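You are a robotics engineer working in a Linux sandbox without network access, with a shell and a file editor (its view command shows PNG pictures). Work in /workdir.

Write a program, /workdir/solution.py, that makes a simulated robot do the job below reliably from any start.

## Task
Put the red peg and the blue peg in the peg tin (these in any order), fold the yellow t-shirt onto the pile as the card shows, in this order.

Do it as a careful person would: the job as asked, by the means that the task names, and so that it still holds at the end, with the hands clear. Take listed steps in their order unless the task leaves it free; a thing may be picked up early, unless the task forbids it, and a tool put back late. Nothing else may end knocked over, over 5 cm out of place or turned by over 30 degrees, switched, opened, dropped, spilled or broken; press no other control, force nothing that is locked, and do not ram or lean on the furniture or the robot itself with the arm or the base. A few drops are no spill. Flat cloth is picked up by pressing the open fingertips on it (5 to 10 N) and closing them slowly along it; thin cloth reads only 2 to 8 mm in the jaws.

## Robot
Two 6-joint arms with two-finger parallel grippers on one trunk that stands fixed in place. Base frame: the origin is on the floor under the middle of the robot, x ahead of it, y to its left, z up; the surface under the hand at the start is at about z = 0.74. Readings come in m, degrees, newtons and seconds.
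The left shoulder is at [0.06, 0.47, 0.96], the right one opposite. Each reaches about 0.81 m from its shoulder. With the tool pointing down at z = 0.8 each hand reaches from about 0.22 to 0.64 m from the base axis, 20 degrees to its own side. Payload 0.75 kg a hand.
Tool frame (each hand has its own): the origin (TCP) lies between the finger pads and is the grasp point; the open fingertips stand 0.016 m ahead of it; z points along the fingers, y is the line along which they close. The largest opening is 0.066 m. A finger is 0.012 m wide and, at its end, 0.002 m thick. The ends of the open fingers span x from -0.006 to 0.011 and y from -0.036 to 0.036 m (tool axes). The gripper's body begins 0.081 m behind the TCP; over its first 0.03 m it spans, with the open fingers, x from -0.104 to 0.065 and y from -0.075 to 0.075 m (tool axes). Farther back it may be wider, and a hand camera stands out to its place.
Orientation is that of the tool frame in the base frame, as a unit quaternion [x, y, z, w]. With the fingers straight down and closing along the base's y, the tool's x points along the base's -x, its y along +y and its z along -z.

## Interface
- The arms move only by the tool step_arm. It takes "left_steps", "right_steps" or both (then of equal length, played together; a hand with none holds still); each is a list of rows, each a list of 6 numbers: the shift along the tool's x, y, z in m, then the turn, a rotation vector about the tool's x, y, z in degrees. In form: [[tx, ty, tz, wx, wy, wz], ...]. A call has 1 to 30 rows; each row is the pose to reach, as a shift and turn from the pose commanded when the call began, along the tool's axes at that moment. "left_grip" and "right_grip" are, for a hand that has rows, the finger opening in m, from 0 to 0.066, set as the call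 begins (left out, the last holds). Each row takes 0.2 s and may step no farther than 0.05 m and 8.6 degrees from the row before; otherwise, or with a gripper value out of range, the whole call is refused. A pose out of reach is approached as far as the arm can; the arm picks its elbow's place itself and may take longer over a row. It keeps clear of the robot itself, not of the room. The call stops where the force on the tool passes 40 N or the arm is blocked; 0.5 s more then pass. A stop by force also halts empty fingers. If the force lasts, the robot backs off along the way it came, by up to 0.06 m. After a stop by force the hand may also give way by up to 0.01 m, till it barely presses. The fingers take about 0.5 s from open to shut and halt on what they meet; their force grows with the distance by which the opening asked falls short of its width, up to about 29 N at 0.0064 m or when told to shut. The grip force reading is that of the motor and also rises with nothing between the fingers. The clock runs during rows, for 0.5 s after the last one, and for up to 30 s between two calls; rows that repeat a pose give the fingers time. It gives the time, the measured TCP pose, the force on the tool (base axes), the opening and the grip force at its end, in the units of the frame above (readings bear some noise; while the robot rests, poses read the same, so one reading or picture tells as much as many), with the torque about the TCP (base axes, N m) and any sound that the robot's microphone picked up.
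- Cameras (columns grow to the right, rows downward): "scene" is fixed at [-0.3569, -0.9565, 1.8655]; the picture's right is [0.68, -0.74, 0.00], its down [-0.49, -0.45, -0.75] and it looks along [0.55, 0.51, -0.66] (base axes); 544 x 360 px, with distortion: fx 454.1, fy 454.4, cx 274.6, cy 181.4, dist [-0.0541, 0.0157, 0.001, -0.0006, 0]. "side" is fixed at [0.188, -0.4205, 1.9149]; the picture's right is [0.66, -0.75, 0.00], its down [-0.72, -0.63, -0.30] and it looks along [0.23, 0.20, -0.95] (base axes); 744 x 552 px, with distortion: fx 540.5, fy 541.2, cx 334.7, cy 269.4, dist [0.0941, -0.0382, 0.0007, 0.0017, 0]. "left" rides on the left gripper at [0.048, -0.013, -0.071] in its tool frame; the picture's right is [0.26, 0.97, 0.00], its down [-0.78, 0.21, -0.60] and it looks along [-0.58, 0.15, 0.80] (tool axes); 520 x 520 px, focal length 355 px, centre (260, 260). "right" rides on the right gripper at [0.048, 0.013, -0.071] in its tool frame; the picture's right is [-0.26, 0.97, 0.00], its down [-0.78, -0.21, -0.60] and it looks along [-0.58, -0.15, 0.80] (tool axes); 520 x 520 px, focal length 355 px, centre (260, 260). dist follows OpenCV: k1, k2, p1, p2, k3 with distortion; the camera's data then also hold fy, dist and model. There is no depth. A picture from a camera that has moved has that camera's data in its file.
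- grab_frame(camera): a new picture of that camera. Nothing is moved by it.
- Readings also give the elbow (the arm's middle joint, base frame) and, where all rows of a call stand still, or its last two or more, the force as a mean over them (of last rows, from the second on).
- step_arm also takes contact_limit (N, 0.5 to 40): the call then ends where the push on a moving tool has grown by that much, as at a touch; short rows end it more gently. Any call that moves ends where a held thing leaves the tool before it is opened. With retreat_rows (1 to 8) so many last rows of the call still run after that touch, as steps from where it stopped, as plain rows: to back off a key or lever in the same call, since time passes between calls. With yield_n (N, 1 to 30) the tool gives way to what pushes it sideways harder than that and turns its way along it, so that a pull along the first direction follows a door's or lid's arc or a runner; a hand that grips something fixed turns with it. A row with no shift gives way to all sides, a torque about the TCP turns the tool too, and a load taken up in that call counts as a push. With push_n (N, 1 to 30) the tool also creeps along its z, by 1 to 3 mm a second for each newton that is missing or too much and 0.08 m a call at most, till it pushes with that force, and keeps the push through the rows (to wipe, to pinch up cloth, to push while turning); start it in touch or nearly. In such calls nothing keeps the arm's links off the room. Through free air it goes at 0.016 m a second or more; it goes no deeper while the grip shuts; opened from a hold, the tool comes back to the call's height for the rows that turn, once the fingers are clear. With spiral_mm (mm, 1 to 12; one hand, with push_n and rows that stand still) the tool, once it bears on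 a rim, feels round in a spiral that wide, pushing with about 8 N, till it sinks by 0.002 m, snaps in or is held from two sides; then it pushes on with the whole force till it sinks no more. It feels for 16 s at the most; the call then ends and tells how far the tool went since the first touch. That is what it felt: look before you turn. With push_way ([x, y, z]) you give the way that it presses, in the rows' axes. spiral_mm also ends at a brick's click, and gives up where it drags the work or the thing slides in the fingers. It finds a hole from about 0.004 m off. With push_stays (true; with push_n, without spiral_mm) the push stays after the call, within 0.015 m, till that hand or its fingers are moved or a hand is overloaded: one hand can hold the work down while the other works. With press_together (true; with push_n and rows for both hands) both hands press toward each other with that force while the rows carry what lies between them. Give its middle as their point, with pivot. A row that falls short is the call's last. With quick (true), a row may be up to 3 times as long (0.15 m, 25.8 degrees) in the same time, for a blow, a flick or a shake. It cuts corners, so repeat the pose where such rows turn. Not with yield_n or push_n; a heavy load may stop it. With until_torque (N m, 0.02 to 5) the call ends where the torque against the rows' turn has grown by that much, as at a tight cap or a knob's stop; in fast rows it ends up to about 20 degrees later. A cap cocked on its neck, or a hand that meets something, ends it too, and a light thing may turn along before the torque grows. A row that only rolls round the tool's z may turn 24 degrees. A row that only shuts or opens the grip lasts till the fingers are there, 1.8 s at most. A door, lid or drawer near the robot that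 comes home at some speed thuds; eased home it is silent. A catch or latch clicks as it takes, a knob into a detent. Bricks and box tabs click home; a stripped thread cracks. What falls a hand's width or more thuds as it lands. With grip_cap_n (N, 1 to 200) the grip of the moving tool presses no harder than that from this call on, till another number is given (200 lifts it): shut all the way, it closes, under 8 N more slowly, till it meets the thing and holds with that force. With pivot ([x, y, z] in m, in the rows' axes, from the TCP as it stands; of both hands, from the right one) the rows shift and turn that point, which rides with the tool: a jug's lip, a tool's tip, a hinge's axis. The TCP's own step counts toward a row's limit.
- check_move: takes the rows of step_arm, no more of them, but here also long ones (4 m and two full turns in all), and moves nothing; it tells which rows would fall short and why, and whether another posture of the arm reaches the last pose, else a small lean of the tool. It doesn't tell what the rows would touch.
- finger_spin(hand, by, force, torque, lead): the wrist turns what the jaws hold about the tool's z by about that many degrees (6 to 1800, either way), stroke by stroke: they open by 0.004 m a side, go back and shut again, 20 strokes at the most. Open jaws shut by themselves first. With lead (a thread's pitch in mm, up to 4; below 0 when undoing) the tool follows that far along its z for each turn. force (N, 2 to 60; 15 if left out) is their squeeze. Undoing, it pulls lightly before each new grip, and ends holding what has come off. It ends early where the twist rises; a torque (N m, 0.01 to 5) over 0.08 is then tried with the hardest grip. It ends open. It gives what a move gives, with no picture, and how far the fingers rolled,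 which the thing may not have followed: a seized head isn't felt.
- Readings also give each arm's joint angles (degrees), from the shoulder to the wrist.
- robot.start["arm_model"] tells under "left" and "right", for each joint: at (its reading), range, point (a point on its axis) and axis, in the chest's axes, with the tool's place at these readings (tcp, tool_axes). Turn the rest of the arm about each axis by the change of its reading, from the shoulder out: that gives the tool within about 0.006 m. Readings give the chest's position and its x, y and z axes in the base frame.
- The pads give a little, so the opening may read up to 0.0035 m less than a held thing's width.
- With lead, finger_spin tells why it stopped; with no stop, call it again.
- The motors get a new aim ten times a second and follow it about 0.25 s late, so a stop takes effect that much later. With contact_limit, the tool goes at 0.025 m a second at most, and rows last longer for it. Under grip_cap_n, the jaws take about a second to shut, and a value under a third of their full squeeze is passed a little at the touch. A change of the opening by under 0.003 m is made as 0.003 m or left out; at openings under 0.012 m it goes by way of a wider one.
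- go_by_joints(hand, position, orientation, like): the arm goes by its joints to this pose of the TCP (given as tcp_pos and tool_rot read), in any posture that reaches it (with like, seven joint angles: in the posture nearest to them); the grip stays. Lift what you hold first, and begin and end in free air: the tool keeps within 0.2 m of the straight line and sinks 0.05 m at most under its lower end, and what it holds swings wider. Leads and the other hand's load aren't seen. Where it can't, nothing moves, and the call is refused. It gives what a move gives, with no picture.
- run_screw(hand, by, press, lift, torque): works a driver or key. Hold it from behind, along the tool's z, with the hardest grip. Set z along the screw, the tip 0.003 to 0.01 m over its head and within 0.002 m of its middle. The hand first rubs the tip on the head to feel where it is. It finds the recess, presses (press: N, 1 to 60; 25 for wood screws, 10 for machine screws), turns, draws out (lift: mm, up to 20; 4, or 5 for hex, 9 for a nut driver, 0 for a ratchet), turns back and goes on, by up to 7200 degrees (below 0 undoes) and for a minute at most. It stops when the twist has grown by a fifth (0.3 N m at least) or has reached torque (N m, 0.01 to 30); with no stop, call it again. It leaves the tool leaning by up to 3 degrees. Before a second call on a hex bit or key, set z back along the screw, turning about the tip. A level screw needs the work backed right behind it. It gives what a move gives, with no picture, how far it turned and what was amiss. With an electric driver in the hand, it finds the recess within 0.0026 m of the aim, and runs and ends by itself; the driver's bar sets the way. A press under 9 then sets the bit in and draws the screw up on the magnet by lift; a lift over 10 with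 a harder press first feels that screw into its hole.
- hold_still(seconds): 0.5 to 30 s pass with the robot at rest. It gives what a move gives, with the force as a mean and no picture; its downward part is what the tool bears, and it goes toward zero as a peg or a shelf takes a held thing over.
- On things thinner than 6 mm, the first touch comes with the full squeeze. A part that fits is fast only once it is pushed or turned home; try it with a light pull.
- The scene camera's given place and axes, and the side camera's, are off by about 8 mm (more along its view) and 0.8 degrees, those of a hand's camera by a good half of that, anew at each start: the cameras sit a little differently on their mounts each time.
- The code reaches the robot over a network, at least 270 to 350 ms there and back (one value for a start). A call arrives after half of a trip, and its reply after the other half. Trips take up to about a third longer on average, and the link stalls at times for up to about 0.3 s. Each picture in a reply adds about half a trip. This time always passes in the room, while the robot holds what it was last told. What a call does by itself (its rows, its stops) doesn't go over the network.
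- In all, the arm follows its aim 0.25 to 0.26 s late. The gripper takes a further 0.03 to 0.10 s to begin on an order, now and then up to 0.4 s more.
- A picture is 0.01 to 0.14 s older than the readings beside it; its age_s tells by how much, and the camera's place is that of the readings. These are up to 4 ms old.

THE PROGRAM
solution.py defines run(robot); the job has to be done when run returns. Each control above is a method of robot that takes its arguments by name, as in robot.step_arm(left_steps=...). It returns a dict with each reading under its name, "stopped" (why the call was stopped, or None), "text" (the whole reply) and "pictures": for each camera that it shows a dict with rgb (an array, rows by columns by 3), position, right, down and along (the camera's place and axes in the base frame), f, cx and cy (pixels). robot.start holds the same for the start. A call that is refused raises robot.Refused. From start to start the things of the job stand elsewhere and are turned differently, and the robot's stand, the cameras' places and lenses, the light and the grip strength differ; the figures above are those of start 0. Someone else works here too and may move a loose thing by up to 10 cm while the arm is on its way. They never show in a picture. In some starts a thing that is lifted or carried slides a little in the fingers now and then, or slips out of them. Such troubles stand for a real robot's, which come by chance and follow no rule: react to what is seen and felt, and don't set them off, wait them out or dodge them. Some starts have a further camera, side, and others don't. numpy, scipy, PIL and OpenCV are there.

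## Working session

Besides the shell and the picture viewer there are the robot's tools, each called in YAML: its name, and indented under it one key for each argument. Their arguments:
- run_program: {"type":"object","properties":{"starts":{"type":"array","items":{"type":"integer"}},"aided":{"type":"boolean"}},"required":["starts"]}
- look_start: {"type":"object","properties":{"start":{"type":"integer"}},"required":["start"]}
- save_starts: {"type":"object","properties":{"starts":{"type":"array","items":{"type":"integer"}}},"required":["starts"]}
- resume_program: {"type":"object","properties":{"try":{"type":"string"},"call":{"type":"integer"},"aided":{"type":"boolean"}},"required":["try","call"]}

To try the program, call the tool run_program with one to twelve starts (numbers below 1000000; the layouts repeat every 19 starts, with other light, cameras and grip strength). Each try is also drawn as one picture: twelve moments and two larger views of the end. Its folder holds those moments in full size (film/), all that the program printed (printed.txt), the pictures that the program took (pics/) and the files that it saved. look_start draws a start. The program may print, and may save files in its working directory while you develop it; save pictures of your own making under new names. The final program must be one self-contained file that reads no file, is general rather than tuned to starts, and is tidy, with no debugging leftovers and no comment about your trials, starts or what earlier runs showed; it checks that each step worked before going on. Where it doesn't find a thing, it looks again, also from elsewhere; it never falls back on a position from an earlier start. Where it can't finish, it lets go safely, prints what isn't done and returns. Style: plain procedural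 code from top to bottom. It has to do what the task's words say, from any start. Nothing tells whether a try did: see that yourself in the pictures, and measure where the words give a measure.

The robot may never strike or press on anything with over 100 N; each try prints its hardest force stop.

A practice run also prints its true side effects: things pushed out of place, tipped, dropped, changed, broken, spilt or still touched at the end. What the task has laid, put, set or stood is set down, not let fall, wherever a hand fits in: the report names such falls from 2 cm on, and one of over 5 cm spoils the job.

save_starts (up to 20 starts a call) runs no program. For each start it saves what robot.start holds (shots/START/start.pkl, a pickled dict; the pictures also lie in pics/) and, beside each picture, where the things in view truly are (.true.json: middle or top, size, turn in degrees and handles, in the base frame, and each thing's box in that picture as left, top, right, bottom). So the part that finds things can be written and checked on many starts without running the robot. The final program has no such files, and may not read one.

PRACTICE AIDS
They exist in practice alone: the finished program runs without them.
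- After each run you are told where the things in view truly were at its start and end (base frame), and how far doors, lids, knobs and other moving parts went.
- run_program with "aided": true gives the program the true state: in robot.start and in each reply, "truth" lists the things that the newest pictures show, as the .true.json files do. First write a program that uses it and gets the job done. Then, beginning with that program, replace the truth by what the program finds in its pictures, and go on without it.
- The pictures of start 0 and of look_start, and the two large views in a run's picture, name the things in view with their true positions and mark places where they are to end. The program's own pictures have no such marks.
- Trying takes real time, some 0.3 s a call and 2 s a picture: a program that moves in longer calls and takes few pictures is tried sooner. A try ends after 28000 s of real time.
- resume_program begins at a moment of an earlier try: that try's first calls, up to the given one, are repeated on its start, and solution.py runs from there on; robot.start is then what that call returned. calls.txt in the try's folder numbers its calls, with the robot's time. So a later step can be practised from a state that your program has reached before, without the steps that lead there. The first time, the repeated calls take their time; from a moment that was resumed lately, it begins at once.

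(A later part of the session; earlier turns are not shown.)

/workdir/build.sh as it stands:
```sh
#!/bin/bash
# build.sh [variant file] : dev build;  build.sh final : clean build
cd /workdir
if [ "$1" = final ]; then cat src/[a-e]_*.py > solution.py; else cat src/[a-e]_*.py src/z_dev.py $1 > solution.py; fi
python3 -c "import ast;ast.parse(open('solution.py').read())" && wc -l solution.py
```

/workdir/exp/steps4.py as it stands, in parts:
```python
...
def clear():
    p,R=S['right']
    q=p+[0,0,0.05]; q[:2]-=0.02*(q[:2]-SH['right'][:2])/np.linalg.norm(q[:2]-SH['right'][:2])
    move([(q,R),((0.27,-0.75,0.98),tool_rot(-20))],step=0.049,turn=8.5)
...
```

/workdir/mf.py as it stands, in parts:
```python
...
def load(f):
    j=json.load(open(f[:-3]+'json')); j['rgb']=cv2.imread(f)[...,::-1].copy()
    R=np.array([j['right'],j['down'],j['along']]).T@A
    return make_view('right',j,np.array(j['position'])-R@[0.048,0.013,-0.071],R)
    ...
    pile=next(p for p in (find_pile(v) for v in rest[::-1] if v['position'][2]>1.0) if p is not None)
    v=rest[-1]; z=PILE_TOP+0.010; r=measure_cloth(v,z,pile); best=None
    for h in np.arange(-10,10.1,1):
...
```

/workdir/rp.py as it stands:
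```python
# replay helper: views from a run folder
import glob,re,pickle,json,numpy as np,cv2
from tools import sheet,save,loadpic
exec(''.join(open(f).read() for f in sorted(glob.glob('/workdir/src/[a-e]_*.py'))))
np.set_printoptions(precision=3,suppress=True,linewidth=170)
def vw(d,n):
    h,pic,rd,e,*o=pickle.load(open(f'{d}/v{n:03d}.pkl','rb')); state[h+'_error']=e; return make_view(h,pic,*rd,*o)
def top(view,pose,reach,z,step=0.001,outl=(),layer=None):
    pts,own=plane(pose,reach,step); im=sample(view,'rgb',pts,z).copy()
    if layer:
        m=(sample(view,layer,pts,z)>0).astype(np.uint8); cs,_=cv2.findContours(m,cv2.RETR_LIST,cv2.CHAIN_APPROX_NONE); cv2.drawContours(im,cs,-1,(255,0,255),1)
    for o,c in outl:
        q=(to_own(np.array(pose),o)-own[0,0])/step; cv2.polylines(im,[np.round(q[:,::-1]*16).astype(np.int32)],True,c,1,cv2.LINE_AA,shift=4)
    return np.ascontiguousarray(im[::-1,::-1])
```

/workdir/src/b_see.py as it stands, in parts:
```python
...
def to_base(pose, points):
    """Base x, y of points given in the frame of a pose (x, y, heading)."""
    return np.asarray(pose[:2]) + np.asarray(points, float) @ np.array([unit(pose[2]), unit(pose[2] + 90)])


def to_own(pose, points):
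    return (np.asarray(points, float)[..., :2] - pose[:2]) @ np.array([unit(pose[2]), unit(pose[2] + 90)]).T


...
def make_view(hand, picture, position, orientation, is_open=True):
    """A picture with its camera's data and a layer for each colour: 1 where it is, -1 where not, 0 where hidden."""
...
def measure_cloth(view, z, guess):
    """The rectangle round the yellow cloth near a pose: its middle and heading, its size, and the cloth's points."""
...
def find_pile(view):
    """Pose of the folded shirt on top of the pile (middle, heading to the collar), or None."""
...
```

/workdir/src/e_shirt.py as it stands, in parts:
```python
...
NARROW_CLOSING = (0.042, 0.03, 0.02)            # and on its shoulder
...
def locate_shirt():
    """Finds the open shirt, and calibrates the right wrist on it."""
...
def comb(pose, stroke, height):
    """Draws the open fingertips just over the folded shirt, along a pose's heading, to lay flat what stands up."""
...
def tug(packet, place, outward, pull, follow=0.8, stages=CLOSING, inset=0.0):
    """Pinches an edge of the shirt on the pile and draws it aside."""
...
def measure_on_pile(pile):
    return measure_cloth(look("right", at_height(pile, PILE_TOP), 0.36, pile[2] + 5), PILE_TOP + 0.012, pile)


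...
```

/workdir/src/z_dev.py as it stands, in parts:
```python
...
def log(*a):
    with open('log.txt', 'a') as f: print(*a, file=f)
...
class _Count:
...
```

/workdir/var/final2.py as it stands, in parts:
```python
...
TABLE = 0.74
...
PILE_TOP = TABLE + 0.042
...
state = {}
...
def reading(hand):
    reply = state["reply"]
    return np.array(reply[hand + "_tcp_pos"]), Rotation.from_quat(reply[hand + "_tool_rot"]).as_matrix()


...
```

run_program:
  starts: [1513,1514,1515,1516,1517,1518,1519,1520,1522,1525,1528,1531]

```text
start 1513: the program ran to its end; ended at 354 s after 213 calls; force stops 0; side effects: none; picture: runs/074_start1513/film.png
truly, at the start (base frame, m): red peg middle [0.431, 0.008, 0.748], turned 67.0 degrees; wash tin top [0.326, 0.114, 0.744], turned -177.0 degrees; blue peg middle [0.294, -0.12, 0.748], turned 157.0 degrees; yellow t-shirt middle [0.481, -0.33, 0.742], its own corners (two of the hem, then the upper outer ends) [[0.259, -0.508, 0.742], [0.241, -0.176, 0.742], [0.583, -0.072, 0.743], [0.609, -0.576, 0.743]], the middle of its top edge [0.684, -0.319, 0.742], 100% lying open; peg tin middle [0.326, 0.114, 0.757], turned -177.0 degrees; folded blue t-shirt middle [0.366, -0.677, 0.771], turned -87.0 degrees; folded green t-shirt middle [0.377, -0.671, 0.75], turned -90.0 degrees
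truly, at the end (base frame, m): red peg middle [0.326, 0.131, 0.752], turned 3.0 degrees; wash tin top [0.325, 0.115, 0.744], turned -176.0 degrees; blue peg middle [0.326, 0.103, 0.752], turned -179.0 degrees; yellow t-shirt middle [0.355, -0.682, 0.796], its own corners (two of the hem, then the upper outer ends) [[0.437, -0.603, 0.793], [0.43, -0.691, 0.787], [0.407, -0.623, 0.791], [0.402, -0.727, 0.797]], the middle of its top edge [0.477, -0.666, 0.783], 27% lying open; folded blue t-shirt middle [0.366, -0.677, 0.771], turned -87.0 degrees; folded green t-shirt middle [0.377, -0.671, 0.75], turned -90.0 degrees; peg tin middle [0.325, 0.115, 0.757], turned -176.0 degrees
Done.

start 1514: the program ran to its end; ended at 326 s after 207 calls; force stops 1, the hardest at 40 N; side effects: none; picture: runs/074_start1514/film.png
truly, at the start (base frame, m): red peg middle [0.308, 0.075, 0.748], turned 177.0 degrees; wash tin top [0.445, 0.07, 0.744], turned -90.0 degrees; blue peg middle [0.368, -0.081, 0.748], turned -5.0 degrees; yellow t-shirt middle [0.481, -0.28, 0.742], its own corners (two of the hem, then the upper outer ends) [[0.259, -0.458, 0.742], [0.241, -0.126, 0.742], [0.583, -0.022, 0.743], [0.609, -0.526, 0.743]], the middle of its top edge [0.684, -0.269, 0.742], 100% lying open; peg tin middle [0.445, 0.07, 0.757], turned -90.0 degrees
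truly, at the end (base frame, m): red peg middle [0.421, 0.072, 0.752], turned 89.0 degrees; wash tin top [0.444, 0.07, 0.744], turned -90.0 degrees; blue peg middle [0.455, 0.075, 0.752], turned -88.0 degrees; yellow t-shirt middle [0.469, -0.698, 0.795], its own corners (two of the hem, then the upper outer ends) [[0.535, -0.628, 0.786], [0.541, -0.691, 0.788], [0.504, -0.625, 0.793], [0.531, -0.736, 0.797]], the middle of its top edge [0.589, -0.662, 0.782], 29% lying open; folded blue t-shirt middle [0.48, -0.703, 0.771], turned -70.0 degrees; folded green t-shirt middle [0.488, -0.694, 0.75], turned -73.0 degrees
Done.

start 1515: the program ran to its end; ended at 355 s after 205 calls; force stops 0; side effects: none; picture: runs/074_start1515/film.png
truly, at the start (base frame, m): red peg middle [0.376, 0.231, 0.748], turned 10.0 degrees; wash tin top [0.445, 0.12, 0.744], turned -90.0 degrees; blue peg middle [0.341, 0.0, 0.748], turned -35.0 degrees; yellow t-shirt middle [0.481, -0.23, 0.742], its own corners (two of the hem, then the upper outer ends) [[0.259, -0.408, 0.742], [0.241, -0.076, 0.742], [0.583, 0.028, 0.743], [0.609, -0.476, 0.743]], the middle of its top edge [0.684, -0.219, 0.742], 100% lying open; peg tin middle [0.445, 0.12, 0.757], turned -90.0 degrees
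truly, at the end (base frame, m): red peg middle [0.426, 0.115, 0.752], turned 91.0 degrees; wash tin top [0.443, 0.121, 0.744], turned -90.0 degrees; blue peg middle [0.457, 0.122, 0.752], turned -89.0 degrees; yellow t-shirt middle [0.401, -0.661, 0.796], its own corners (two of the hem, then the upper outer ends) [[0.477, -0.682, 0.79], [0.477, -0.653, 0.796], [0.456, -0.62, 0.789], [0.453, -0.699, 0.798]], the middle of its top edge [0.514, -0.62, 0.783], 28% lying open; folded blue t-shirt middle [0.411, -0.657, 0.771], turned -80.0 degrees; folded green t-shirt middle [0.422, -0.645, 0.75], turned -82.0 degrees; peg tin middle [0.443, 0.121, 0.757], turned -90.0 degrees
Done.

start 1516: the program ran to its end; ended at 350 s after 221 calls; force stops 0; side effects: none; picture: runs/074_start1516/film.png
truly, at the start (base frame, m): red peg middle [0.292, 0.034, 0.748], turned 126.0 degrees; wash tin top [0.445, 0.17, 0.744], turned -90.0 degrees; blue peg middle [0.298, 0.289, 0.748], turned -153.0 degrees; yellow t-shirt middle [0.481, -0.18, 0.742], its own corners (two of the hem, then the upper outer ends) [[0.259, -0.358, 0.742], [0.241, -0.026, 0.742], [0.583, 0.078, 0.743], [0.609, -0.426, 0.743]], the middle of its top edge [0.684, -0.169, 0.742], 100% lying open; peg tin middle [0.445, 0.17, 0.757], turned -90.0 degrees
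truly, at the end (base frame, m): red peg middle [0.458, 0.172, 0.752], turned 91.0 degrees; wash tin top [0.442, 0.172, 0.744], turned -91.0 degrees; blue peg middle [0.429, 0.171, 0.752], turned -88.0 degrees; yellow t-shirt middle [0.495, -0.588, 0.795], its own corners (two of the hem, then the upper outer ends) [[0.548, -0.514, 0.787], [0.572, -0.574, 0.785], [0.52, -0.515, 0.792], [0.566, -0.613, 0.798]], the middle of its top edge [0.609, -0.539, 0.782], 28% lying open; folded blue t-shirt middle [0.499, -0.577, 0.771], turned -67.0 degrees; folded green t-shirt middle [0.506, -0.569, 0.75], turned -70.0 degrees; peg tin middle [0.442, 0.172, 0.757], turned -91.0 degrees
Done.

start 1517: the program ran to its end; ended at 324 s after 205 calls; force stops 0; side effects: none; picture: runs/074_start1517/film.png
truly, at the start (base frame, m): red peg middle [0.377, 0.029, 0.748], turned 54.0 degrees; wash tin top [0.346, 0.244, 0.744], turned -176.0 degrees; blue peg middle [0.294, 0.116, 0.748], turned 57.0 degrees; yellow t-shirt middle [0.481, -0.23, 0.742], its own corners (two of the hem, then the upper outer ends) [[0.259, -0.408, 0.742], [0.241, -0.076, 0.742], [0.583, 0.028, 0.743], [0.609, -0.476, 0.743]], the middle of its top edge [0.684, -0.219, 0.742], 100% lying open; peg tin middle [0.346, 0.244, 0.757], turned -176.0 degrees
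truly, at the end (base frame, m): red peg middle [0.343, 0.264, 0.752], turned 1.0 degrees; wash tin top [0.346, 0.244, 0.744], turned -176.0 degrees; blue peg middle [0.358, 0.236, 0.752], turned 5.0 degrees; yellow t-shirt middle [0.457, -0.636, 0.798], its own corners (two of the hem, then the upper outer ends) [[0.532, -0.652, 0.79], [0.537, -0.645, 0.797], [0.509, -0.595, 0.796], [0.499, -0.673, 0.795]], the middle of its top edge [0.579, -0.623, 0.783], 27% lying open; peg tin middle [0.346, 0.244, 0.757], turned -176.0 degrees; folded blue t-shirt middle [0.473, -0.632, 0.771], turned -93.0 degrees; folded green t-shirt middle [0.483, -0.632, 0.75], turned -96.0 degrees
Done.

start 1518: the program ran to its end; ended at 301 s after 198 calls; force stops 0; side effects: none; picture: runs/074_start1518/film.png
truly, at the start (base frame, m): red peg middle [0.328, 0.06, 0.748], turned -82.0 degrees; wash tin top [0.495, 0.12, 0.744], turned -90.0 degrees; blue peg middle [0.392, 0.129, 0.748], turned 123.0 degrees; yellow t-shirt middle [0.531, -0.23, 0.742], its own corners (two of the hem, then the upper outer ends) [[0.309, -0.408, 0.742], [0.291, -0.076, 0.742], [0.633, 0.028, 0.743], [0.659, -0.476, 0.743]], the middle of its top edge [0.734, -0.219, 0.742], 100% lying open; peg tin middle [0.495, 0.12, 0.757], turned -90.0 degrees; folded blue t-shirt middle [0.455, -0.606, 0.771], turned -76.0 degrees; folded green t-shirt middle [0.465, -0.594, 0.75], turned -78.0 degrees
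truly, at the end (base frame, m): red peg middle [0.508, 0.125, 0.752], turned -89.0 degrees; wash tin top [0.489, 0.123, 0.744], turned -90.0 degrees; blue peg middle [0.475, 0.129, 0.752], turned 92.0 degrees; yellow t-shirt middle [0.448, -0.613, 0.795], its own corners (two of the hem, then the upper outer ends) [[0.519, -0.532, 0.793], [0.538, -0.622, 0.786], [0.486, -0.548, 0.792], [0.5, -0.66, 0.802]], the middle of its top edge [0.554, -0.583, 0.788], 27% lying open; folded blue t-shirt middle [0.455, -0.606, 0.771], turned -76.0 degrees; folded green t-shirt middle [0.465, -0.594, 0.75], turned -78.0 degrees
Done.

start 1519: the program ran to its end; ended at 331 s after 197 calls; force stops 0; side effects: none; picture: runs/074_start1519/film.png
truly, at the start (base frame, m): red peg middle [0.461, 0.207, 0.748], turned 179.0 degrees; wash tin top [0.545, 0.07, 0.744], turned -90.0 degrees; blue peg middle [0.437, 0.077, 0.748], turned 42.0 degrees; yellow t-shirt middle [0.581, -0.28, 0.742], its own corners (two of the hem, then the upper outer ends) [[0.359, -0.458, 0.742], [0.341, -0.126, 0.742], [0.683, -0.022, 0.743], [0.709, -0.526, 0.743]], the middle of its top edge [0.784, -0.269, 0.742], 100% lying open; peg tin middle [0.545, 0.07, 0.757], turned -90.0 degrees
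truly, at the end (base frame, m): red peg middle [0.525, 0.08, 0.752], turned 88.0 degrees; wash tin top [0.538, 0.072, 0.744], turned -88.0 degrees; blue peg middle [0.554, 0.069, 0.752], turned 91.0 degrees; yellow t-shirt middle [0.497, -0.671, 0.796], its own corners (two of the hem, then the upper outer ends) [[0.554, -0.586, 0.788], [0.578, -0.644, 0.791], [0.52, -0.604, 0.792], [0.57, -0.696, 0.798]], the middle of its top edge [0.575, -0.599, 0.783], 26% lying open; folded blue t-shirt middle [0.508, -0.669, 0.771], turned -61.0 degrees; folded green t-shirt middle [0.515, -0.665, 0.75], turned -64.0 degrees
Done.

start 1520: the program ran to its end; ended at 368 s after 229 calls; force stops 0; side effects: none; picture: runs/074_start1520/film.png
truly, at the start (base frame, m): red peg middle [0.324, 0.203, 0.748], turned -159.0 degrees; wash tin top [0.395, 0.07, 0.744], turned -90.0 degrees; blue peg middle [0.28, 0.014, 0.748], turned 105.0 degrees; yellow t-shirt middle [0.431, -0.28, 0.742], its own corners (two of the hem, then the upper outer ends) [[0.209, -0.458, 0.742], [0.191, -0.126, 0.742], [0.533, -0.022, 0.743], [0.559, -0.526, 0.743]], the middle of its top edge [0.634, -0.269, 0.742], 100% lying open; peg tin middle [0.395, 0.07, 0.757], turned -90.0 degrees; folding card middle [0.756, -0.591, 0.873], turned -93.0 degrees
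truly, at the end (base frame, m): red peg middle [0.406, 0.068, 0.752], turned -89.0 degrees; wash tin top [0.389, 0.072, 0.744], turned -89.0 degrees; blue peg middle [0.375, 0.077, 0.752], turned 92.0 degrees; yellow t-shirt middle [0.336, -0.71, 0.794], its own corners (two of the hem, then the upper outer ends) [[0.437, -0.696, 0.787], [0.412, -0.748, 0.787], [0.398, -0.654, 0.796], [0.38, -0.752, 0.797]], the middle of its top edge [0.447, -0.745, 0.783], 28% lying open; folded blue t-shirt middle [0.344, -0.709, 0.771], turned -105.0 degrees; folded green t-shirt middle [0.354, -0.709, 0.75], turned -108.0 degrees
Done.

start 1522: the program ran to its end; ended at 344 s after 210 calls; force stops 0; side effects: none; picture: runs/074_start1522/film.png
truly, at the start (base frame, m): red peg middle [0.291, 0.068, 0.748], turned -33.0 degrees; wash tin top [0.445, 0.12, 0.744], turned -90.0 degrees; blue peg middle [0.454, 0.281, 0.748], turned 5.0 degrees; yellow t-shirt middle [0.481, -0.23, 0.742], its own corners (two of the hem, then the upper outer ends) [[0.259, -0.408, 0.742], [0.241, -0.076, 0.742], [0.583, 0.028, 0.743], [0.609, -0.476, 0.743]], the middle of its top edge [0.684, -0.219, 0.742], 100% lying open; peg tin middle [0.445, 0.12, 0.757], turned -90.0 degrees
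truly, at the end (base frame, m): red peg middle [0.422, 0.124, 0.752], turned -89.0 degrees; wash tin top [0.445, 0.12, 0.744], turned -90.0 degrees; blue peg middle [0.458, 0.12, 0.752], turned 90.0 degrees; yellow t-shirt middle [0.36, -0.644, 0.796], its own corners (two of the hem, then the upper outer ends) [[0.422, -0.67, 0.79], [0.428, -0.647, 0.793], [0.41, -0.592, 0.782], [0.41, -0.682, 0.798]], the middle of its top edge [0.486, -0.635, 0.783], 28% lying open; folded blue t-shirt middle [0.379, -0.637, 0.771], turned -93.0 degrees; folded green t-shirt middle [0.389, -0.637, 0.75], turned -96.0 degrees; peg tin middle [0.445, 0.12, 0.757], turned -90.0 degrees
Done.

start 1525: the program ran to its end; ended at 335 s after 216 calls; force stops 0; side effects: none; picture: runs/074_start1525/film.png
truly, at the start (base frame, m): red peg middle [0.276, 0.146, 0.748], turned -151.0 degrees; wash tin top [0.395, 0.02, 0.744], turned -90.0 degrees; blue peg middle [0.255, -0.077, 0.748], turned 26.0 degrees; yellow t-shirt middle [0.431, -0.33, 0.742], its own corners (two of the hem, then the upper outer ends) [[0.209, -0.508, 0.742], [0.191, -0.176, 0.742], [0.533, -0.072, 0.743], [0.559, -0.576, 0.743]], the middle of its top edge [0.634, -0.319, 0.742], 100% lying open; peg tin middle [0.395, 0.02, 0.757], turned -90.0 degrees
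truly, at the end (base frame, m): red peg middle [0.413, 0.015, 0.752], turned -94.0 degrees; wash tin top [0.393, 0.021, 0.744], turned -90.0 degrees; blue peg middle [0.378, 0.021, 0.752], turned 90.0 degrees; yellow t-shirt middle [0.365, -0.733, 0.796], its own corners (two of the hem, then the upper outer ends) [[0.435, -0.724, 0.788], [0.431, -0.719, 0.793], [0.406, -0.664, 0.79], [0.429, -0.774, 0.799]], the middle of its top edge [0.475, -0.686, 0.778], 28% lying open; folded blue t-shirt middle [0.367, -0.737, 0.771], turned -72.0 degrees; folded green t-shirt middle [0.376, -0.726, 0.75], turned -75.0 degrees
Done.

start 1528: the program ran to its end; ended at 325 s after 204 calls; force stops 0; side effects: none; picture: runs/074_start1528/film.png
truly, at the start (base frame, m): red peg middle [0.464, 0.157, 0.748], turned 82.0 degrees; wash tin top [0.352, 0.241, 0.744], turned -9.0 degrees; blue peg middle [0.302, 0.011, 0.748], turned -4.0 degrees; yellow t-shirt middle [0.481, -0.23, 0.742], its own corners (two of the hem, then the upper outer ends) [[0.259, -0.408, 0.742], [0.241, -0.076, 0.742], [0.583, 0.028, 0.743], [0.609, -0.476, 0.743]], the middle of its top edge [0.684, -0.219, 0.742], 100% lying open; peg tin middle [0.352, 0.241, 0.757], turned -9.0 degrees
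truly, at the end (base frame, m): red peg middle [0.356, 0.255, 0.752], turned 177.0 degrees; wash tin top [0.351, 0.237, 0.744], turned -9.0 degrees; blue peg middle [0.354, 0.221, 0.752], turned -9.0 degrees; yellow t-shirt middle [0.394, -0.594, 0.795], its own corners (two of the hem, then the upper outer ends) [[0.488, -0.609, 0.788], [0.446, -0.652, 0.79], [0.467, -0.582, 0.791], [0.411, -0.657, 0.796]], the middle of its top edge [0.502, -0.646, 0.783], 29% lying open; folded blue t-shirt middle [0.397, -0.605, 0.771], turned -116.0 degrees; folded green t-shirt middle [0.406, -0.601, 0.75], turned -119.0 degrees; peg tin middle [0.351, 0.237, 0.757], turned -9.0 degrees
Done.

start 1531: the program ran to its end; ended at 347 s after 219 calls; force stops 0; side effects: none; picture: runs/074_start1531/film.png
truly, at the start (base frame, m): red peg middle [0.3, 0.028, 0.748], turned 65.0 degrees; wash tin top [0.445, 0.07, 0.744], turned -90.0 degrees; blue peg middle [0.343, 0.161, 0.748], turned 141.0 degrees; yellow t-shirt middle [0.481, -0.279, 0.742], its own corners (two of the hem, then the upper outer ends) [[0.259, -0.458, 0.742], [0.241, -0.125, 0.742], [0.583, -0.021, 0.743], [0.609, -0.526, 0.743]], the middle of its top edge [0.684, -0.269, 0.742], 100% lying open; peg tin middle [0.445, 0.07, 0.757], turned -90.0 degrees
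truly, at the end (base frame, m): red peg middle [0.46, 0.072, 0.752], turned 92.0 degrees; wash tin top [0.44, 0.07, 0.744], turned -89.0 degrees; blue peg middle [0.427, 0.074, 0.752], turned 91.0 degrees; yellow t-shirt middle [0.405, -0.671, 0.795], its own corners (two of the hem, then the upper outer ends) [[0.502, -0.644, 0.787], [0.476, -0.713, 0.791], [0.465, -0.625, 0.792], [0.473, -0.676, 0.795]], the middle of its top edge [0.524, -0.682, 0.783], 29% lying open; folded blue t-shirt middle [0.415, -0.679, 0.771], turned -98.0 degrees; folded green t-shirt middle [0.425, -0.682, 0.75], turned -101.0 degrees
Done.
```

```bash
cd /workdir; python3 mf.py 074
```

```text
074_start1513 size [232 192] stick L R far near [12  8 14  2] edges vs pile [-4  6  7 -2] yaw -3.0 askew 7
074_start1514 size [241 191] stick L R far near [2 7 9 4] edges vs pile [ 7 -2 11  1] yaw -1.0 askew 15
074_start1515 size [240 199] stick L R far near [ 7 13 15 10] edges vs pile [6 5 7 4] yaw 0.0 askew 7
074_start1516 size [238 186] stick L R far near [ 5 13 13  2] edges vs pile [-11   8  13  -4] yaw 2.0 askew 9
074_start1517 size [230 186] stick L R far near [ 2 10 10  2] edges vs pile [-4  3  4 -1] yaw 3.0 askew 7
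074_start1518 size [230 191] stick L R far near [ 3 11 13 10] edges vs pile [-6  8  0  1] yaw 0.0 askew 9
074_start1519 size [239 194] stick L R far near [ 6  8 18  9] edges vs pile [ 5 -1  6  4] yaw 0.0 askew 8
074_start1520 size [231 195] stick L R far near [ 9  4 11  8] edges vs pile [ 4  4  3 -3] yaw 2.0 askew 1
074_start1522 size [242 186] stick L R far near [ 7  9 11  5] edges vs pile [-3  2  3  7] yaw 3.0 askew 7
074_start1525 size [230 194] stick L R far near [ 7  8  8 13] edges vs pile [ 7 -3  5 -3] yaw -2.0 askew 14
074_start1528 size [236 203] stick L R far near [ 4 15 12  7] edges vs pile [9 6 5 4] yaw -3.0 askew 17
074_start1531 size [237 207] stick L R far near [ 4 18 11  5] edges vs pile [11  8  8  2] yaw 3.0 askew 7
```

View /workdir/v/a.png

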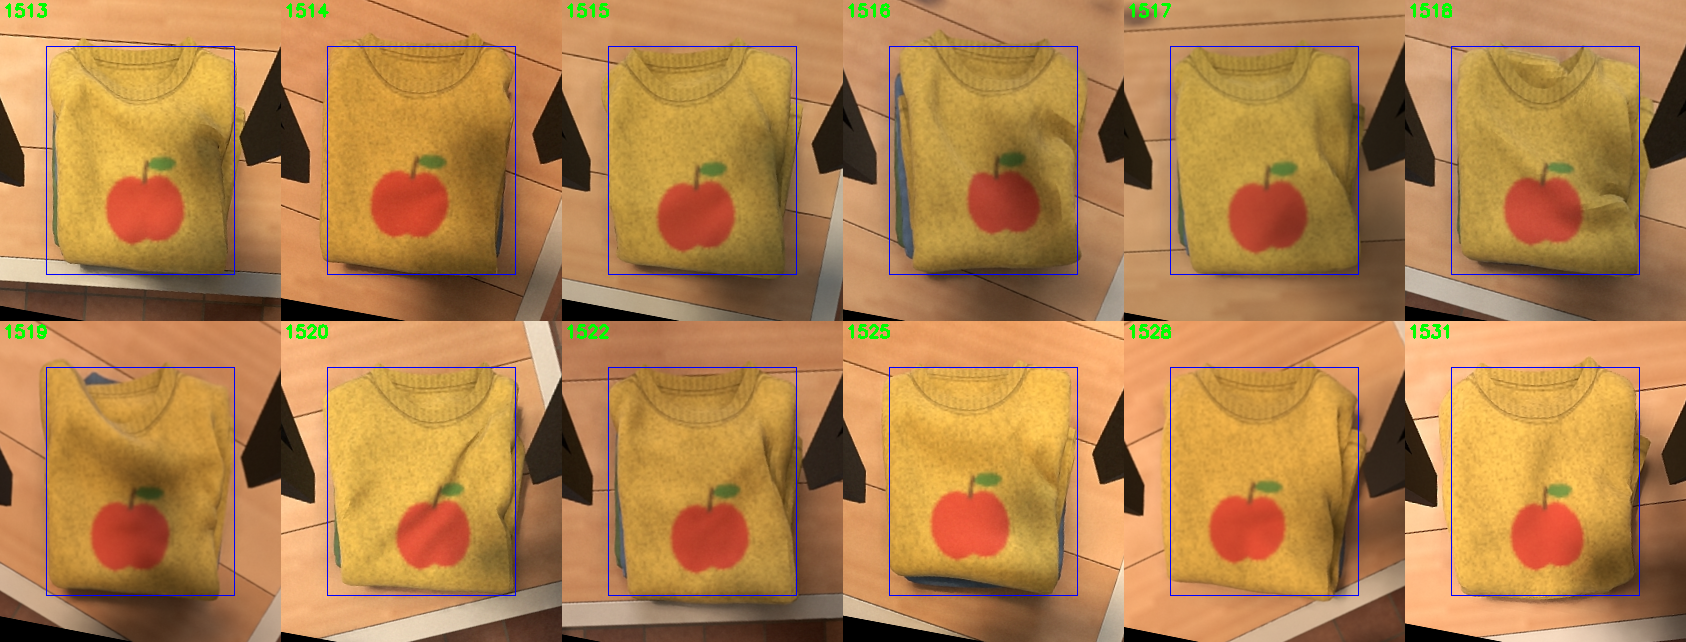

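```bash
cd /workdir; ls runs/074_start1519/film; python3 - <<'E'
import cv2,glob
for f in sorted(glob.glob('/workdir/runs/074_start1519/film/*'))[-3:]: print(f,cv2.imread(f).shape)
E
cat var/resume.py; tail -8 runs/074_start1519/calls.txt; ls runs/074_start1519/pics | grep right.png | tail -12
```

```text
00_0s.png
01_21s.png
02_44s.png
03_62s.png
04_79s.png
05_105s.png
06_125s.png
07_165s.png
08_195s.png
09_231s.png
10_290s.png
11_331s.png
/workdir/runs/074_start1519/film/09_231s.png (400, 640, 3)
/workdir/runs/074_start1519/film/10_290s.png (400, 640, 3)
/workdir/runs/074_start1519/film/11_331s.png (400, 640, 3)

import glob
A = lambda s: np.array(s.replace(',', ' ').split(), float)
def restore(robot, src, call):
    state.clear(); state.update(robot=_Count(robot), reply=robot.start)
    L = open(f'/workdir/runs/{src}_start{K}/log.txt').read()
    L = ''.join(l for l in L.splitlines(True) if not re.search(r'#(\d+)', l) or int(re.search(r'#(\d+)', l).group(1)) <= call)
    for h in ('left', 'right'): state[h + '_error'] = A(re.findall(r'ERR ' + h + r' \[(.*?)\]', L)[-1])
    p, d = map(A, re.findall(r' p=\[(.*?)\] d=\[(.*?)\]', L)[-1])
    state['right'] = (p - d / 1000, reading('right')[1]); state['left'] = reading('left')
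    for f in [f for f in sorted(glob.glob(f'/workdir/runs/{src}_start{K}/v*.pkl')) if int(f[-7:-4]) <= call][-12:]:
        h, pic, rd, e, o = pickle.load(open(f, 'rb'))
        if h == 'right' and o: make_view(h, pic, *rd)
    return L
def count():
    f = f'/workdir/var/count{K}'; n = int(open(f).read()) if os.path.exists(f) else 0
    open(f, 'w').write(str(n + 1)); return n
def snap(tag, cam='left'):
    im = state['robot'].grab_frame(camera=cam)['pictures'][cam]['rgb']; state['n'] = state.get('n', 0) + 1
    if cam == 'left': im = im[::-1, ::-1][130:, 30:490]
    cv2.imwrite(f"o{state['n']:02d}_{tag}.png", np.ascontiguousarray(im[..., ::-1]))
def watch(target, heading=-70, distance=0.42, tilt=35):
    orientation = facing(heading, tilt)
    offset = np.array([0.048 - 0.44 * distance, -(0.013 - 0.115 * distance), 0.89 * distance - 0.071])
    travel("left", np.array(target) - orientation @ offset, orientation)
190 318.4 s step_arm
191 319.7 s step_arm
192 320.9 s step_arm
193 322.6 s step_arm
194 324.1 s step_arm
195 327.4 s step_arm
196 327.7 s grab_frame
197 330.6 s step_arm
124_right.png
126_right.png
139_right.png
152_right.png
154_right.png
172_right.png
179_right.png
190_right.png
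201_right.png
203_right.png
205_right.png
232_right.png
```

View /workdir/runs/074_start1519/film.png

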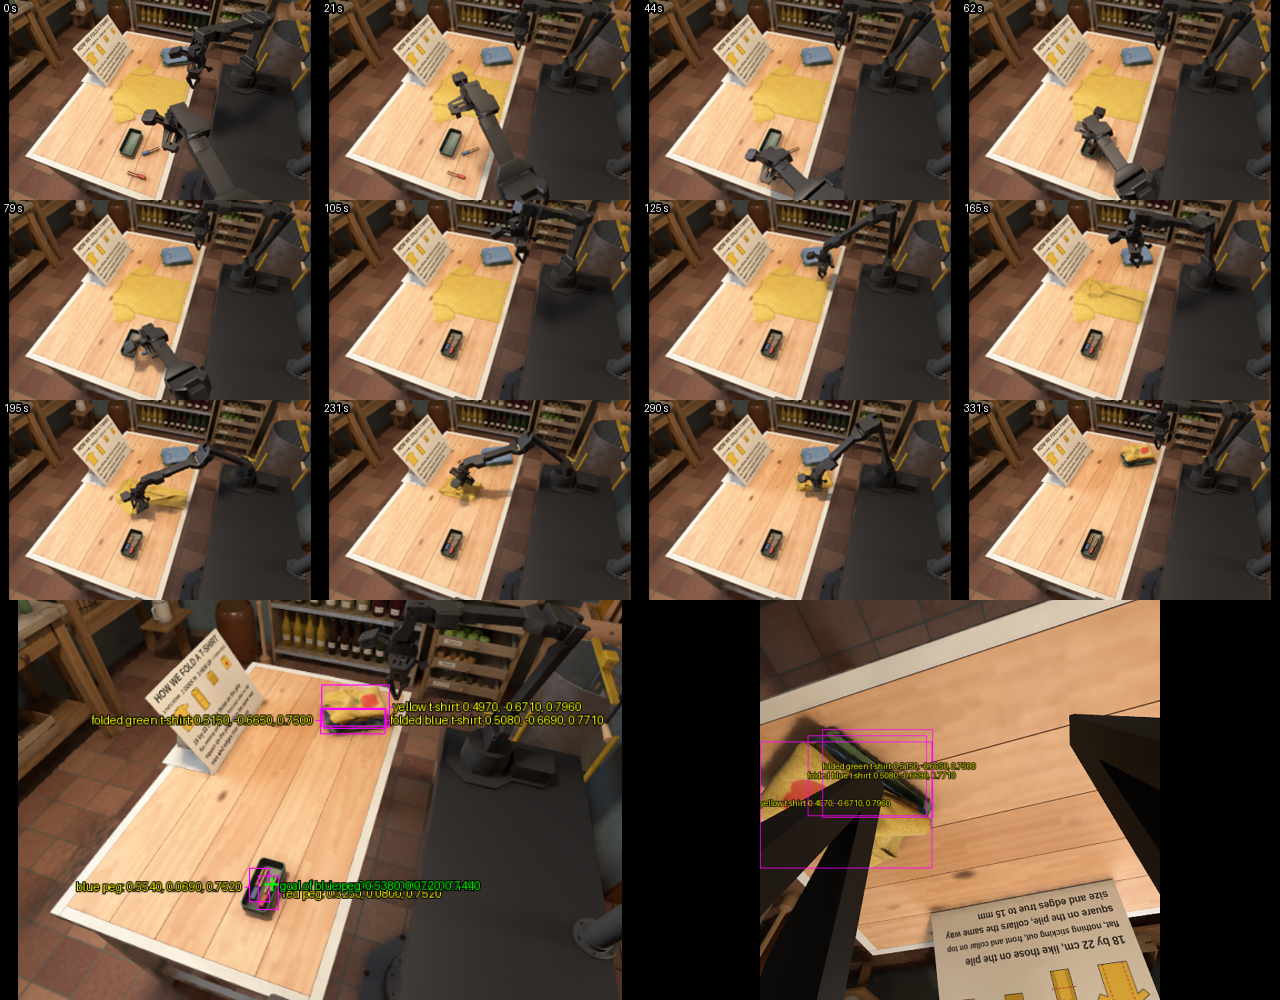

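```bash
cd /workdir; rm -f var/count*; cat > var/pl.py <<'E'
import glob, json
_A=np.array([[-0.26,0.97,0],[-0.78,-0.21,-0.60],[-0.58,-0.15,0.80]]); _U,_,_V=np.linalg.svd(_A); _A=_U@_V
def _load(f):
    j=json.load(open(f[:-3]+'json')); j['rgb']=cv2.imread(f)[...,::-1].copy()
    R=np.array([j['right'],j['down'],j['along']]).T@_A
    return make_view('right',j,np.array(j['position'])-R@[0.048,0.013,-0.071],R)
def restore(robot):
    global look, hover
    state.clear(); state.update(robot=_Count(robot), reply=robot.start)
    d=sorted(glob.glob(f'/workdir/runs/07[14]_start{K}'))[0]
    it=iter(sorted(glob.glob(d+'/pics/*right.png'))); _load(next(it))
    l,h=look,hover; look=hover=lambda *a,**k: _load(next(it))
    locate_shirt(); locate_shirt(); look,hover=l,h
    rest=[_load(f) for f in it]
    state['right']=reading('right'); state['left']=reading('left')
    return next(p for p in (find_pile(v) for v in rest[::-1] if v['position'][2]>1.0) if p is not None)
def count():
    f = f'/workdir/var/count{K}'; n = int(open(f).read()) if os.path.exists(f) else 0
    open(f, 'w').write(str(n + 1)); return n
def run(robot):
    pile=restore(robot); n=count()
    packet,size,cloth=measure_on_pile(pile)
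    u, v = to_own(pile, cloth).T
    place = to_own(pile, packet)[0] + size[0] / 2 - 0.032
    shoulder = np.max(-v[np.abs(u - place) < 0.005])
    if n==0:
        tug(pile, np.array([place, -shoulder]), -90, np.array([0.008, -0.018]), 0.6, NARROW_CLOSING, max(shoulder - 0.081, 0))
        measure_on_pile(pile)
    else:
        for h in (0.033,0.027,0.022):
            pose=np.array([*to_base(pile,(0.05,0.02)),pile[2]+(100 if n==1 else 35)])
            comb(pose,[(-0.06,0.03),(-0.045,0.01),(-0.03,0),(0,0),(0.03,0),(0.07,0),(0.08,0.04)],PILE_TOP-TABLE+h)
            measure_on_pile(pile)
E
./build.sh var/pl.py
```

```text
1276 solution.py
```

resume_program:
  try: "runs/074_start1519"
  call: 196

```text
start 1519: the program ran to its end; ended at 355 s after 17 calls; force stops 0; side effects: none; picture: runs/075_start1519/film.png
truly, at the start (base frame, m): red peg middle [0.461, 0.207, 0.748], turned 179.0 degrees; wash tin top [0.545, 0.07, 0.744], turned -90.0 degrees; blue peg middle [0.437, 0.077, 0.748], turned 42.0 degrees; yellow t-shirt middle [0.581, -0.28, 0.742], its own corners (two of the hem, then the upper outer ends) [[0.359, -0.458, 0.742], [0.341, -0.126, 0.742], [0.683, -0.022, 0.743], [0.709, -0.526, 0.743]], the middle of its top edge [0.784, -0.269, 0.742], 100% lying open; peg tin middle [0.545, 0.07, 0.757], turned -90.0 degrees
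truly, at the end (base frame, m): red peg middle [0.525, 0.08, 0.752], turned 88.0 degrees; wash tin top [0.538, 0.072, 0.744], turned -88.0 degrees; blue peg middle [0.554, 0.069, 0.752], turned 91.0 degrees; yellow t-shirt middle [0.507, -0.675, 0.794], its own corners (two of the hem, then the upper outer ends) [[0.556, -0.588, 0.787], [0.583, -0.648, 0.788], [0.537, -0.608, 0.791], [0.587, -0.703, 0.797]], the middle of its top edge [0.612, -0.616, 0.783], 28% lying open; folded blue t-shirt middle [0.508, -0.67, 0.771], turned -62.0 degrees; folded green t-shirt middle [0.515, -0.665, 0.75], turned -64.0 degrees
```

resume_program:
  try: "runs/074_start1519"
  call: 196

```text
start 1519: the program ran to its end; ended at 380 s after 29 calls; force stops 0; side effects: none; picture: runs/076_start1519/film.png
truly, at the start (base frame, m): red peg middle [0.461, 0.207, 0.748], turned 179.0 degrees; wash tin top [0.545, 0.07, 0.744], turned -90.0 degrees; blue peg middle [0.437, 0.077, 0.748], turned 42.0 degrees; yellow t-shirt middle [0.581, -0.28, 0.742], its own corners (two of the hem, then the upper outer ends) [[0.359, -0.458, 0.742], [0.341, -0.126, 0.742], [0.683, -0.022, 0.743], [0.709, -0.526, 0.743]], the middle of its top edge [0.784, -0.269, 0.742], 100% lying open; peg tin middle [0.545, 0.07, 0.757], turned -90.0 degrees
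truly, at the end (base frame, m): red peg middle [0.525, 0.08, 0.752], turned 88.0 degrees; wash tin top [0.538, 0.072, 0.744], turned -88.0 degrees; blue peg middle [0.554, 0.069, 0.752], turned 91.0 degrees; yellow t-shirt middle [0.468, -0.627, 0.792], its own corners (two of the hem, then the upper outer ends) [[0.511, -0.536, 0.772], [0.578, -0.64, 0.791], [0.473, -0.557, 0.776], [0.502, -0.573, 0.809]], the middle of its top edge [0.502, -0.528, 0.751], 26% lying open; folded blue t-shirt middle [0.508, -0.669, 0.771], turned -61.0 degrees; folded green t-shirt middle [0.515, -0.665, 0.75], turned -64.0 degrees
```

resume_program:
  try: "runs/074_start1519"
  call: 196

```text
start 1519: the program ran to its end; ended at 372 s after 29 calls; force stops 0; side effects: none; picture: runs/077_start1519/film.png
truly, at the start (base frame, m): red peg middle [0.461, 0.207, 0.748], turned 179.0 degrees; wash tin top [0.545, 0.07, 0.744], turned -90.0 degrees; blue peg middle [0.437, 0.077, 0.748], turned 42.0 degrees; yellow t-shirt middle [0.581, -0.28, 0.742], its own corners (two of the hem, then the upper outer ends) [[0.359, -0.458, 0.742], [0.341, -0.126, 0.742], [0.683, -0.022, 0.743], [0.709, -0.526, 0.743]], the middle of its top edge [0.784, -0.269, 0.742], 100% lying open; peg tin middle [0.545, 0.07, 0.757], turned -90.0 degrees
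truly, at the end (base frame, m): red peg middle [0.525, 0.08, 0.752], turned 88.0 degrees; wash tin top [0.538, 0.072, 0.744], turned -88.0 degrees; blue peg middle [0.554, 0.069, 0.752], turned 91.0 degrees; yellow t-shirt middle [0.499, -0.667, 0.794], its own corners (two of the hem, then the upper outer ends) [[0.554, -0.586, 0.79], [0.578, -0.644, 0.789], [0.52, -0.603, 0.79], [0.576, -0.687, 0.797]], the middle of its top edge [0.59, -0.589, 0.783], 28% lying open; folded blue t-shirt middle [0.508, -0.669, 0.771], turned -61.0 degrees; folded green t-shirt middle [0.515, -0.665, 0.75], turned -64.0 degrees
```

```bash
cd /workdir; ./build.sh final; cat > sq.py <<'E'
import sys,glob,cv2,numpy as np
rows=[]
for a in sys.argv[1:]:
  for d in sorted(glob.glob(f'runs/{a}*')):
    ims=[cv2.imread(f) for f in sorted(glob.glob(d+'/o*final.png'))][:5]
    ims+= [ims[0]*0]*(5-len(ims)); im=np.hstack(ims).copy(); cv2.putText(im,d[5:],(3,16),0,0.55,(0,255,0),2); rows.append(im)
cv2.imwrite('v/a.png',np.vstack(rows))
E
python3 sq.py 075 076 077
```

```text
1167 solution.py
```

View /workdir/v/a.png

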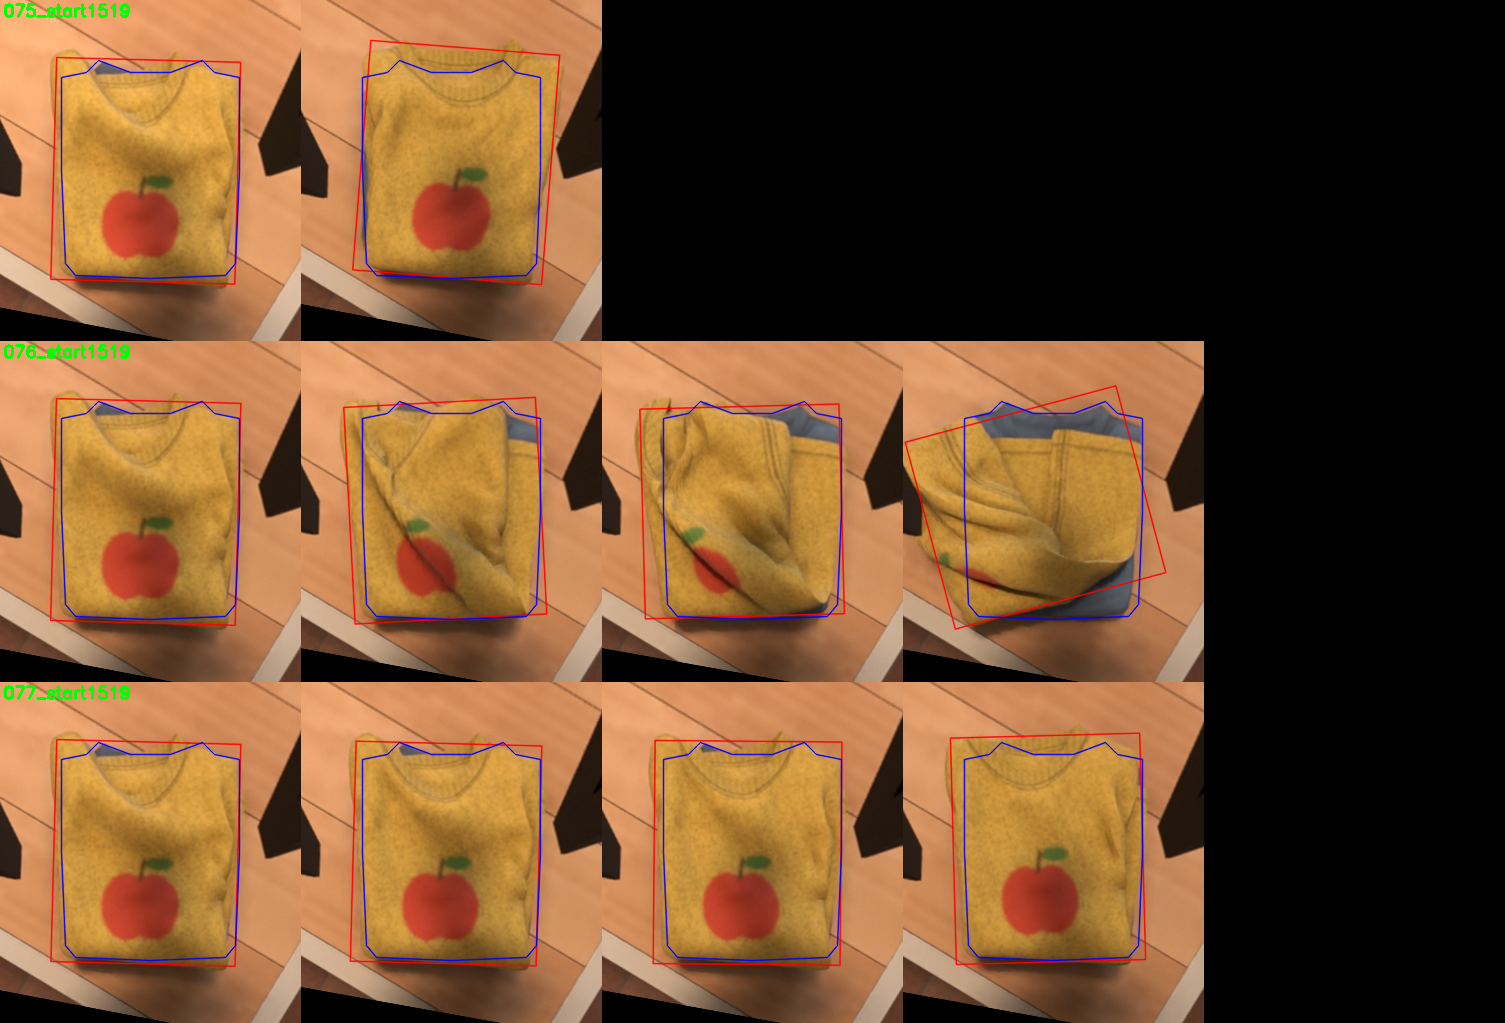

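```bash
cd /workdir; cat > nt.py <<'E'
import sys
from rp import *
res=[]
def notch(r):
    u,v=to_own(r[0],r[2]).T
    far=lambda a,b:u[(v>a)&(v<b)].max(initial=0)
    return far(0.07,0.12), min(far(a,a+0.01) for a in np.arange(-0.02,0.031,0.01)), far(-0.12,-0.07)
for a in ('063','065','066','069','070','072','073'):
  for d in sorted(glob.glob(f'runs/{a}*')):
    T=open(d+'/log.txt').read(); L=T.split('\n'); l=[l for l in L if 'measure_cloth' in l and '0.7940' in l]
    if not l: continue
    l=l[0]; n=int(re.search(r'#(\d+)',l).group(1)); p=np.array([float(x) for x in re.search(r'\[(.*?)\]',l).group(1).split()])
    state.clear()
    for f in sorted(glob.glob(d+'/v*.pkl')):
        if int(f[-7:-4])<n and (int(f[-7:-4])<6 or int(f[-7:-4])>n-40) and pickle.load(open(f,'rb'))[0]=='right': vw(d,int(f[-7:-4]))
    r=measure_cloth(vw(d,n),PILE_TOP+0.012,p)
    if r is None: continue
    x=np.array(notch(r))*1000; res.append((x[0]-x[1],d,x))
res.sort(key=lambda t:-t[0])
print([round(t[0]) for t in res])
ims=[]
for s,d,x in res[:18]:
    im=cv2.imread(sorted(glob.glob(d+'/o*final.png'))[0])[25:-25,20:-20].copy(); cv2.putText(im,f'{d[5:8]} {d[-4:]} {s:.0f} {x.round().astype(int)}',(3,16),0,0.5,(0,255,0),2); ims.append(im)
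cv2.imwrite('v/a.png',np.vstack([np.hstack(ims[i:i+6]) for i in range(0,len(ims),6)]))
E
python3 nt.py; python3 - <<'E'
s=open('/workdir/var/pl.py').read()
s=s[:s.index('    if n==0:')]+'''    tug(pile, np.array([place, -shoulder]), -90, np.array([0.002, -0.008]), 0.6, NARROW_CLOSING, max(shoulder - 0.081, 0))
    measure_on_pile(pile)
'''
open('/workdir/var/pl.py','w').write(s)
E
./build.sh var/pl.py
```

```text
1270 solution.pyTraceback (most recent call last):
  File "/workdir/nt.py", line 2, in <module>
    from rp import *
  File "/workdir/rp.py", line 4, in <module>
    exec(''.join(open(f).read() for f in sorted(glob.glob('/workdir/src/[a-e]_*.py'))))
    ~~~~^^^^^^^^^^^^^^^^^^^^^^^^^^^^^^^^^^^^^^^^^^^^^^^^^^^^^^^^^^^^^^^^^^^^^^^^^^^^^^^
  File "<string>", line 10, in <module>
    from ._optimize import *
    from scipy.linalg import cholesky, issymmetric, LinAlgError
    from ._cythonized_array_utils import *
  File "scipy/linalg/_cythonized_array_utils.pyx", line 11, in init scipy.linalg._cythonized_array_utils
    from scipy._lib._array_api import (Array, array_namespace, is_lazy_array,
                                       is_numpy, is_marray, xp_result_device,
                                       xp_size, xp_result_type)
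    from scipy._lib.array_api_compat import (
    ...<11 lines>...
    )
    from numpy import *  # noqa: F403  # pyright: ignore[reportWildcardImportFromLibrary]
    ^^^^^^^^^^^^^^^^^^^
  File "<frozen importlib._bootstrap>", line 1418, in _handle_fromlist
  File "<frozen importlib._bootstrap>", line 1420, in _handle_fromlist
    import numpy.testing as testing
    from ._private import extbuild
    import pathlib
    from ._local import *
    import ntpath
  File "<frozen importlib._bootstrap>", line 1360, in _find_and_load
  File "<frozen importlib._bootstrap>", line 1331, in _find_and_load_unlocked
  File "<frozen importlib._bootstrap>", line 935, in _load_unlocked
  File "<frozen importlib._bootstrap>", line 1176, in exec_module
  File "<frozen ntpath>", line 172, in <module>
  File "/workdir/nt.py", line 13, in <module>
    state.clear()
    ^^^^^
NameError: name 'state' is not defined. Did you mean: 'save'?
```

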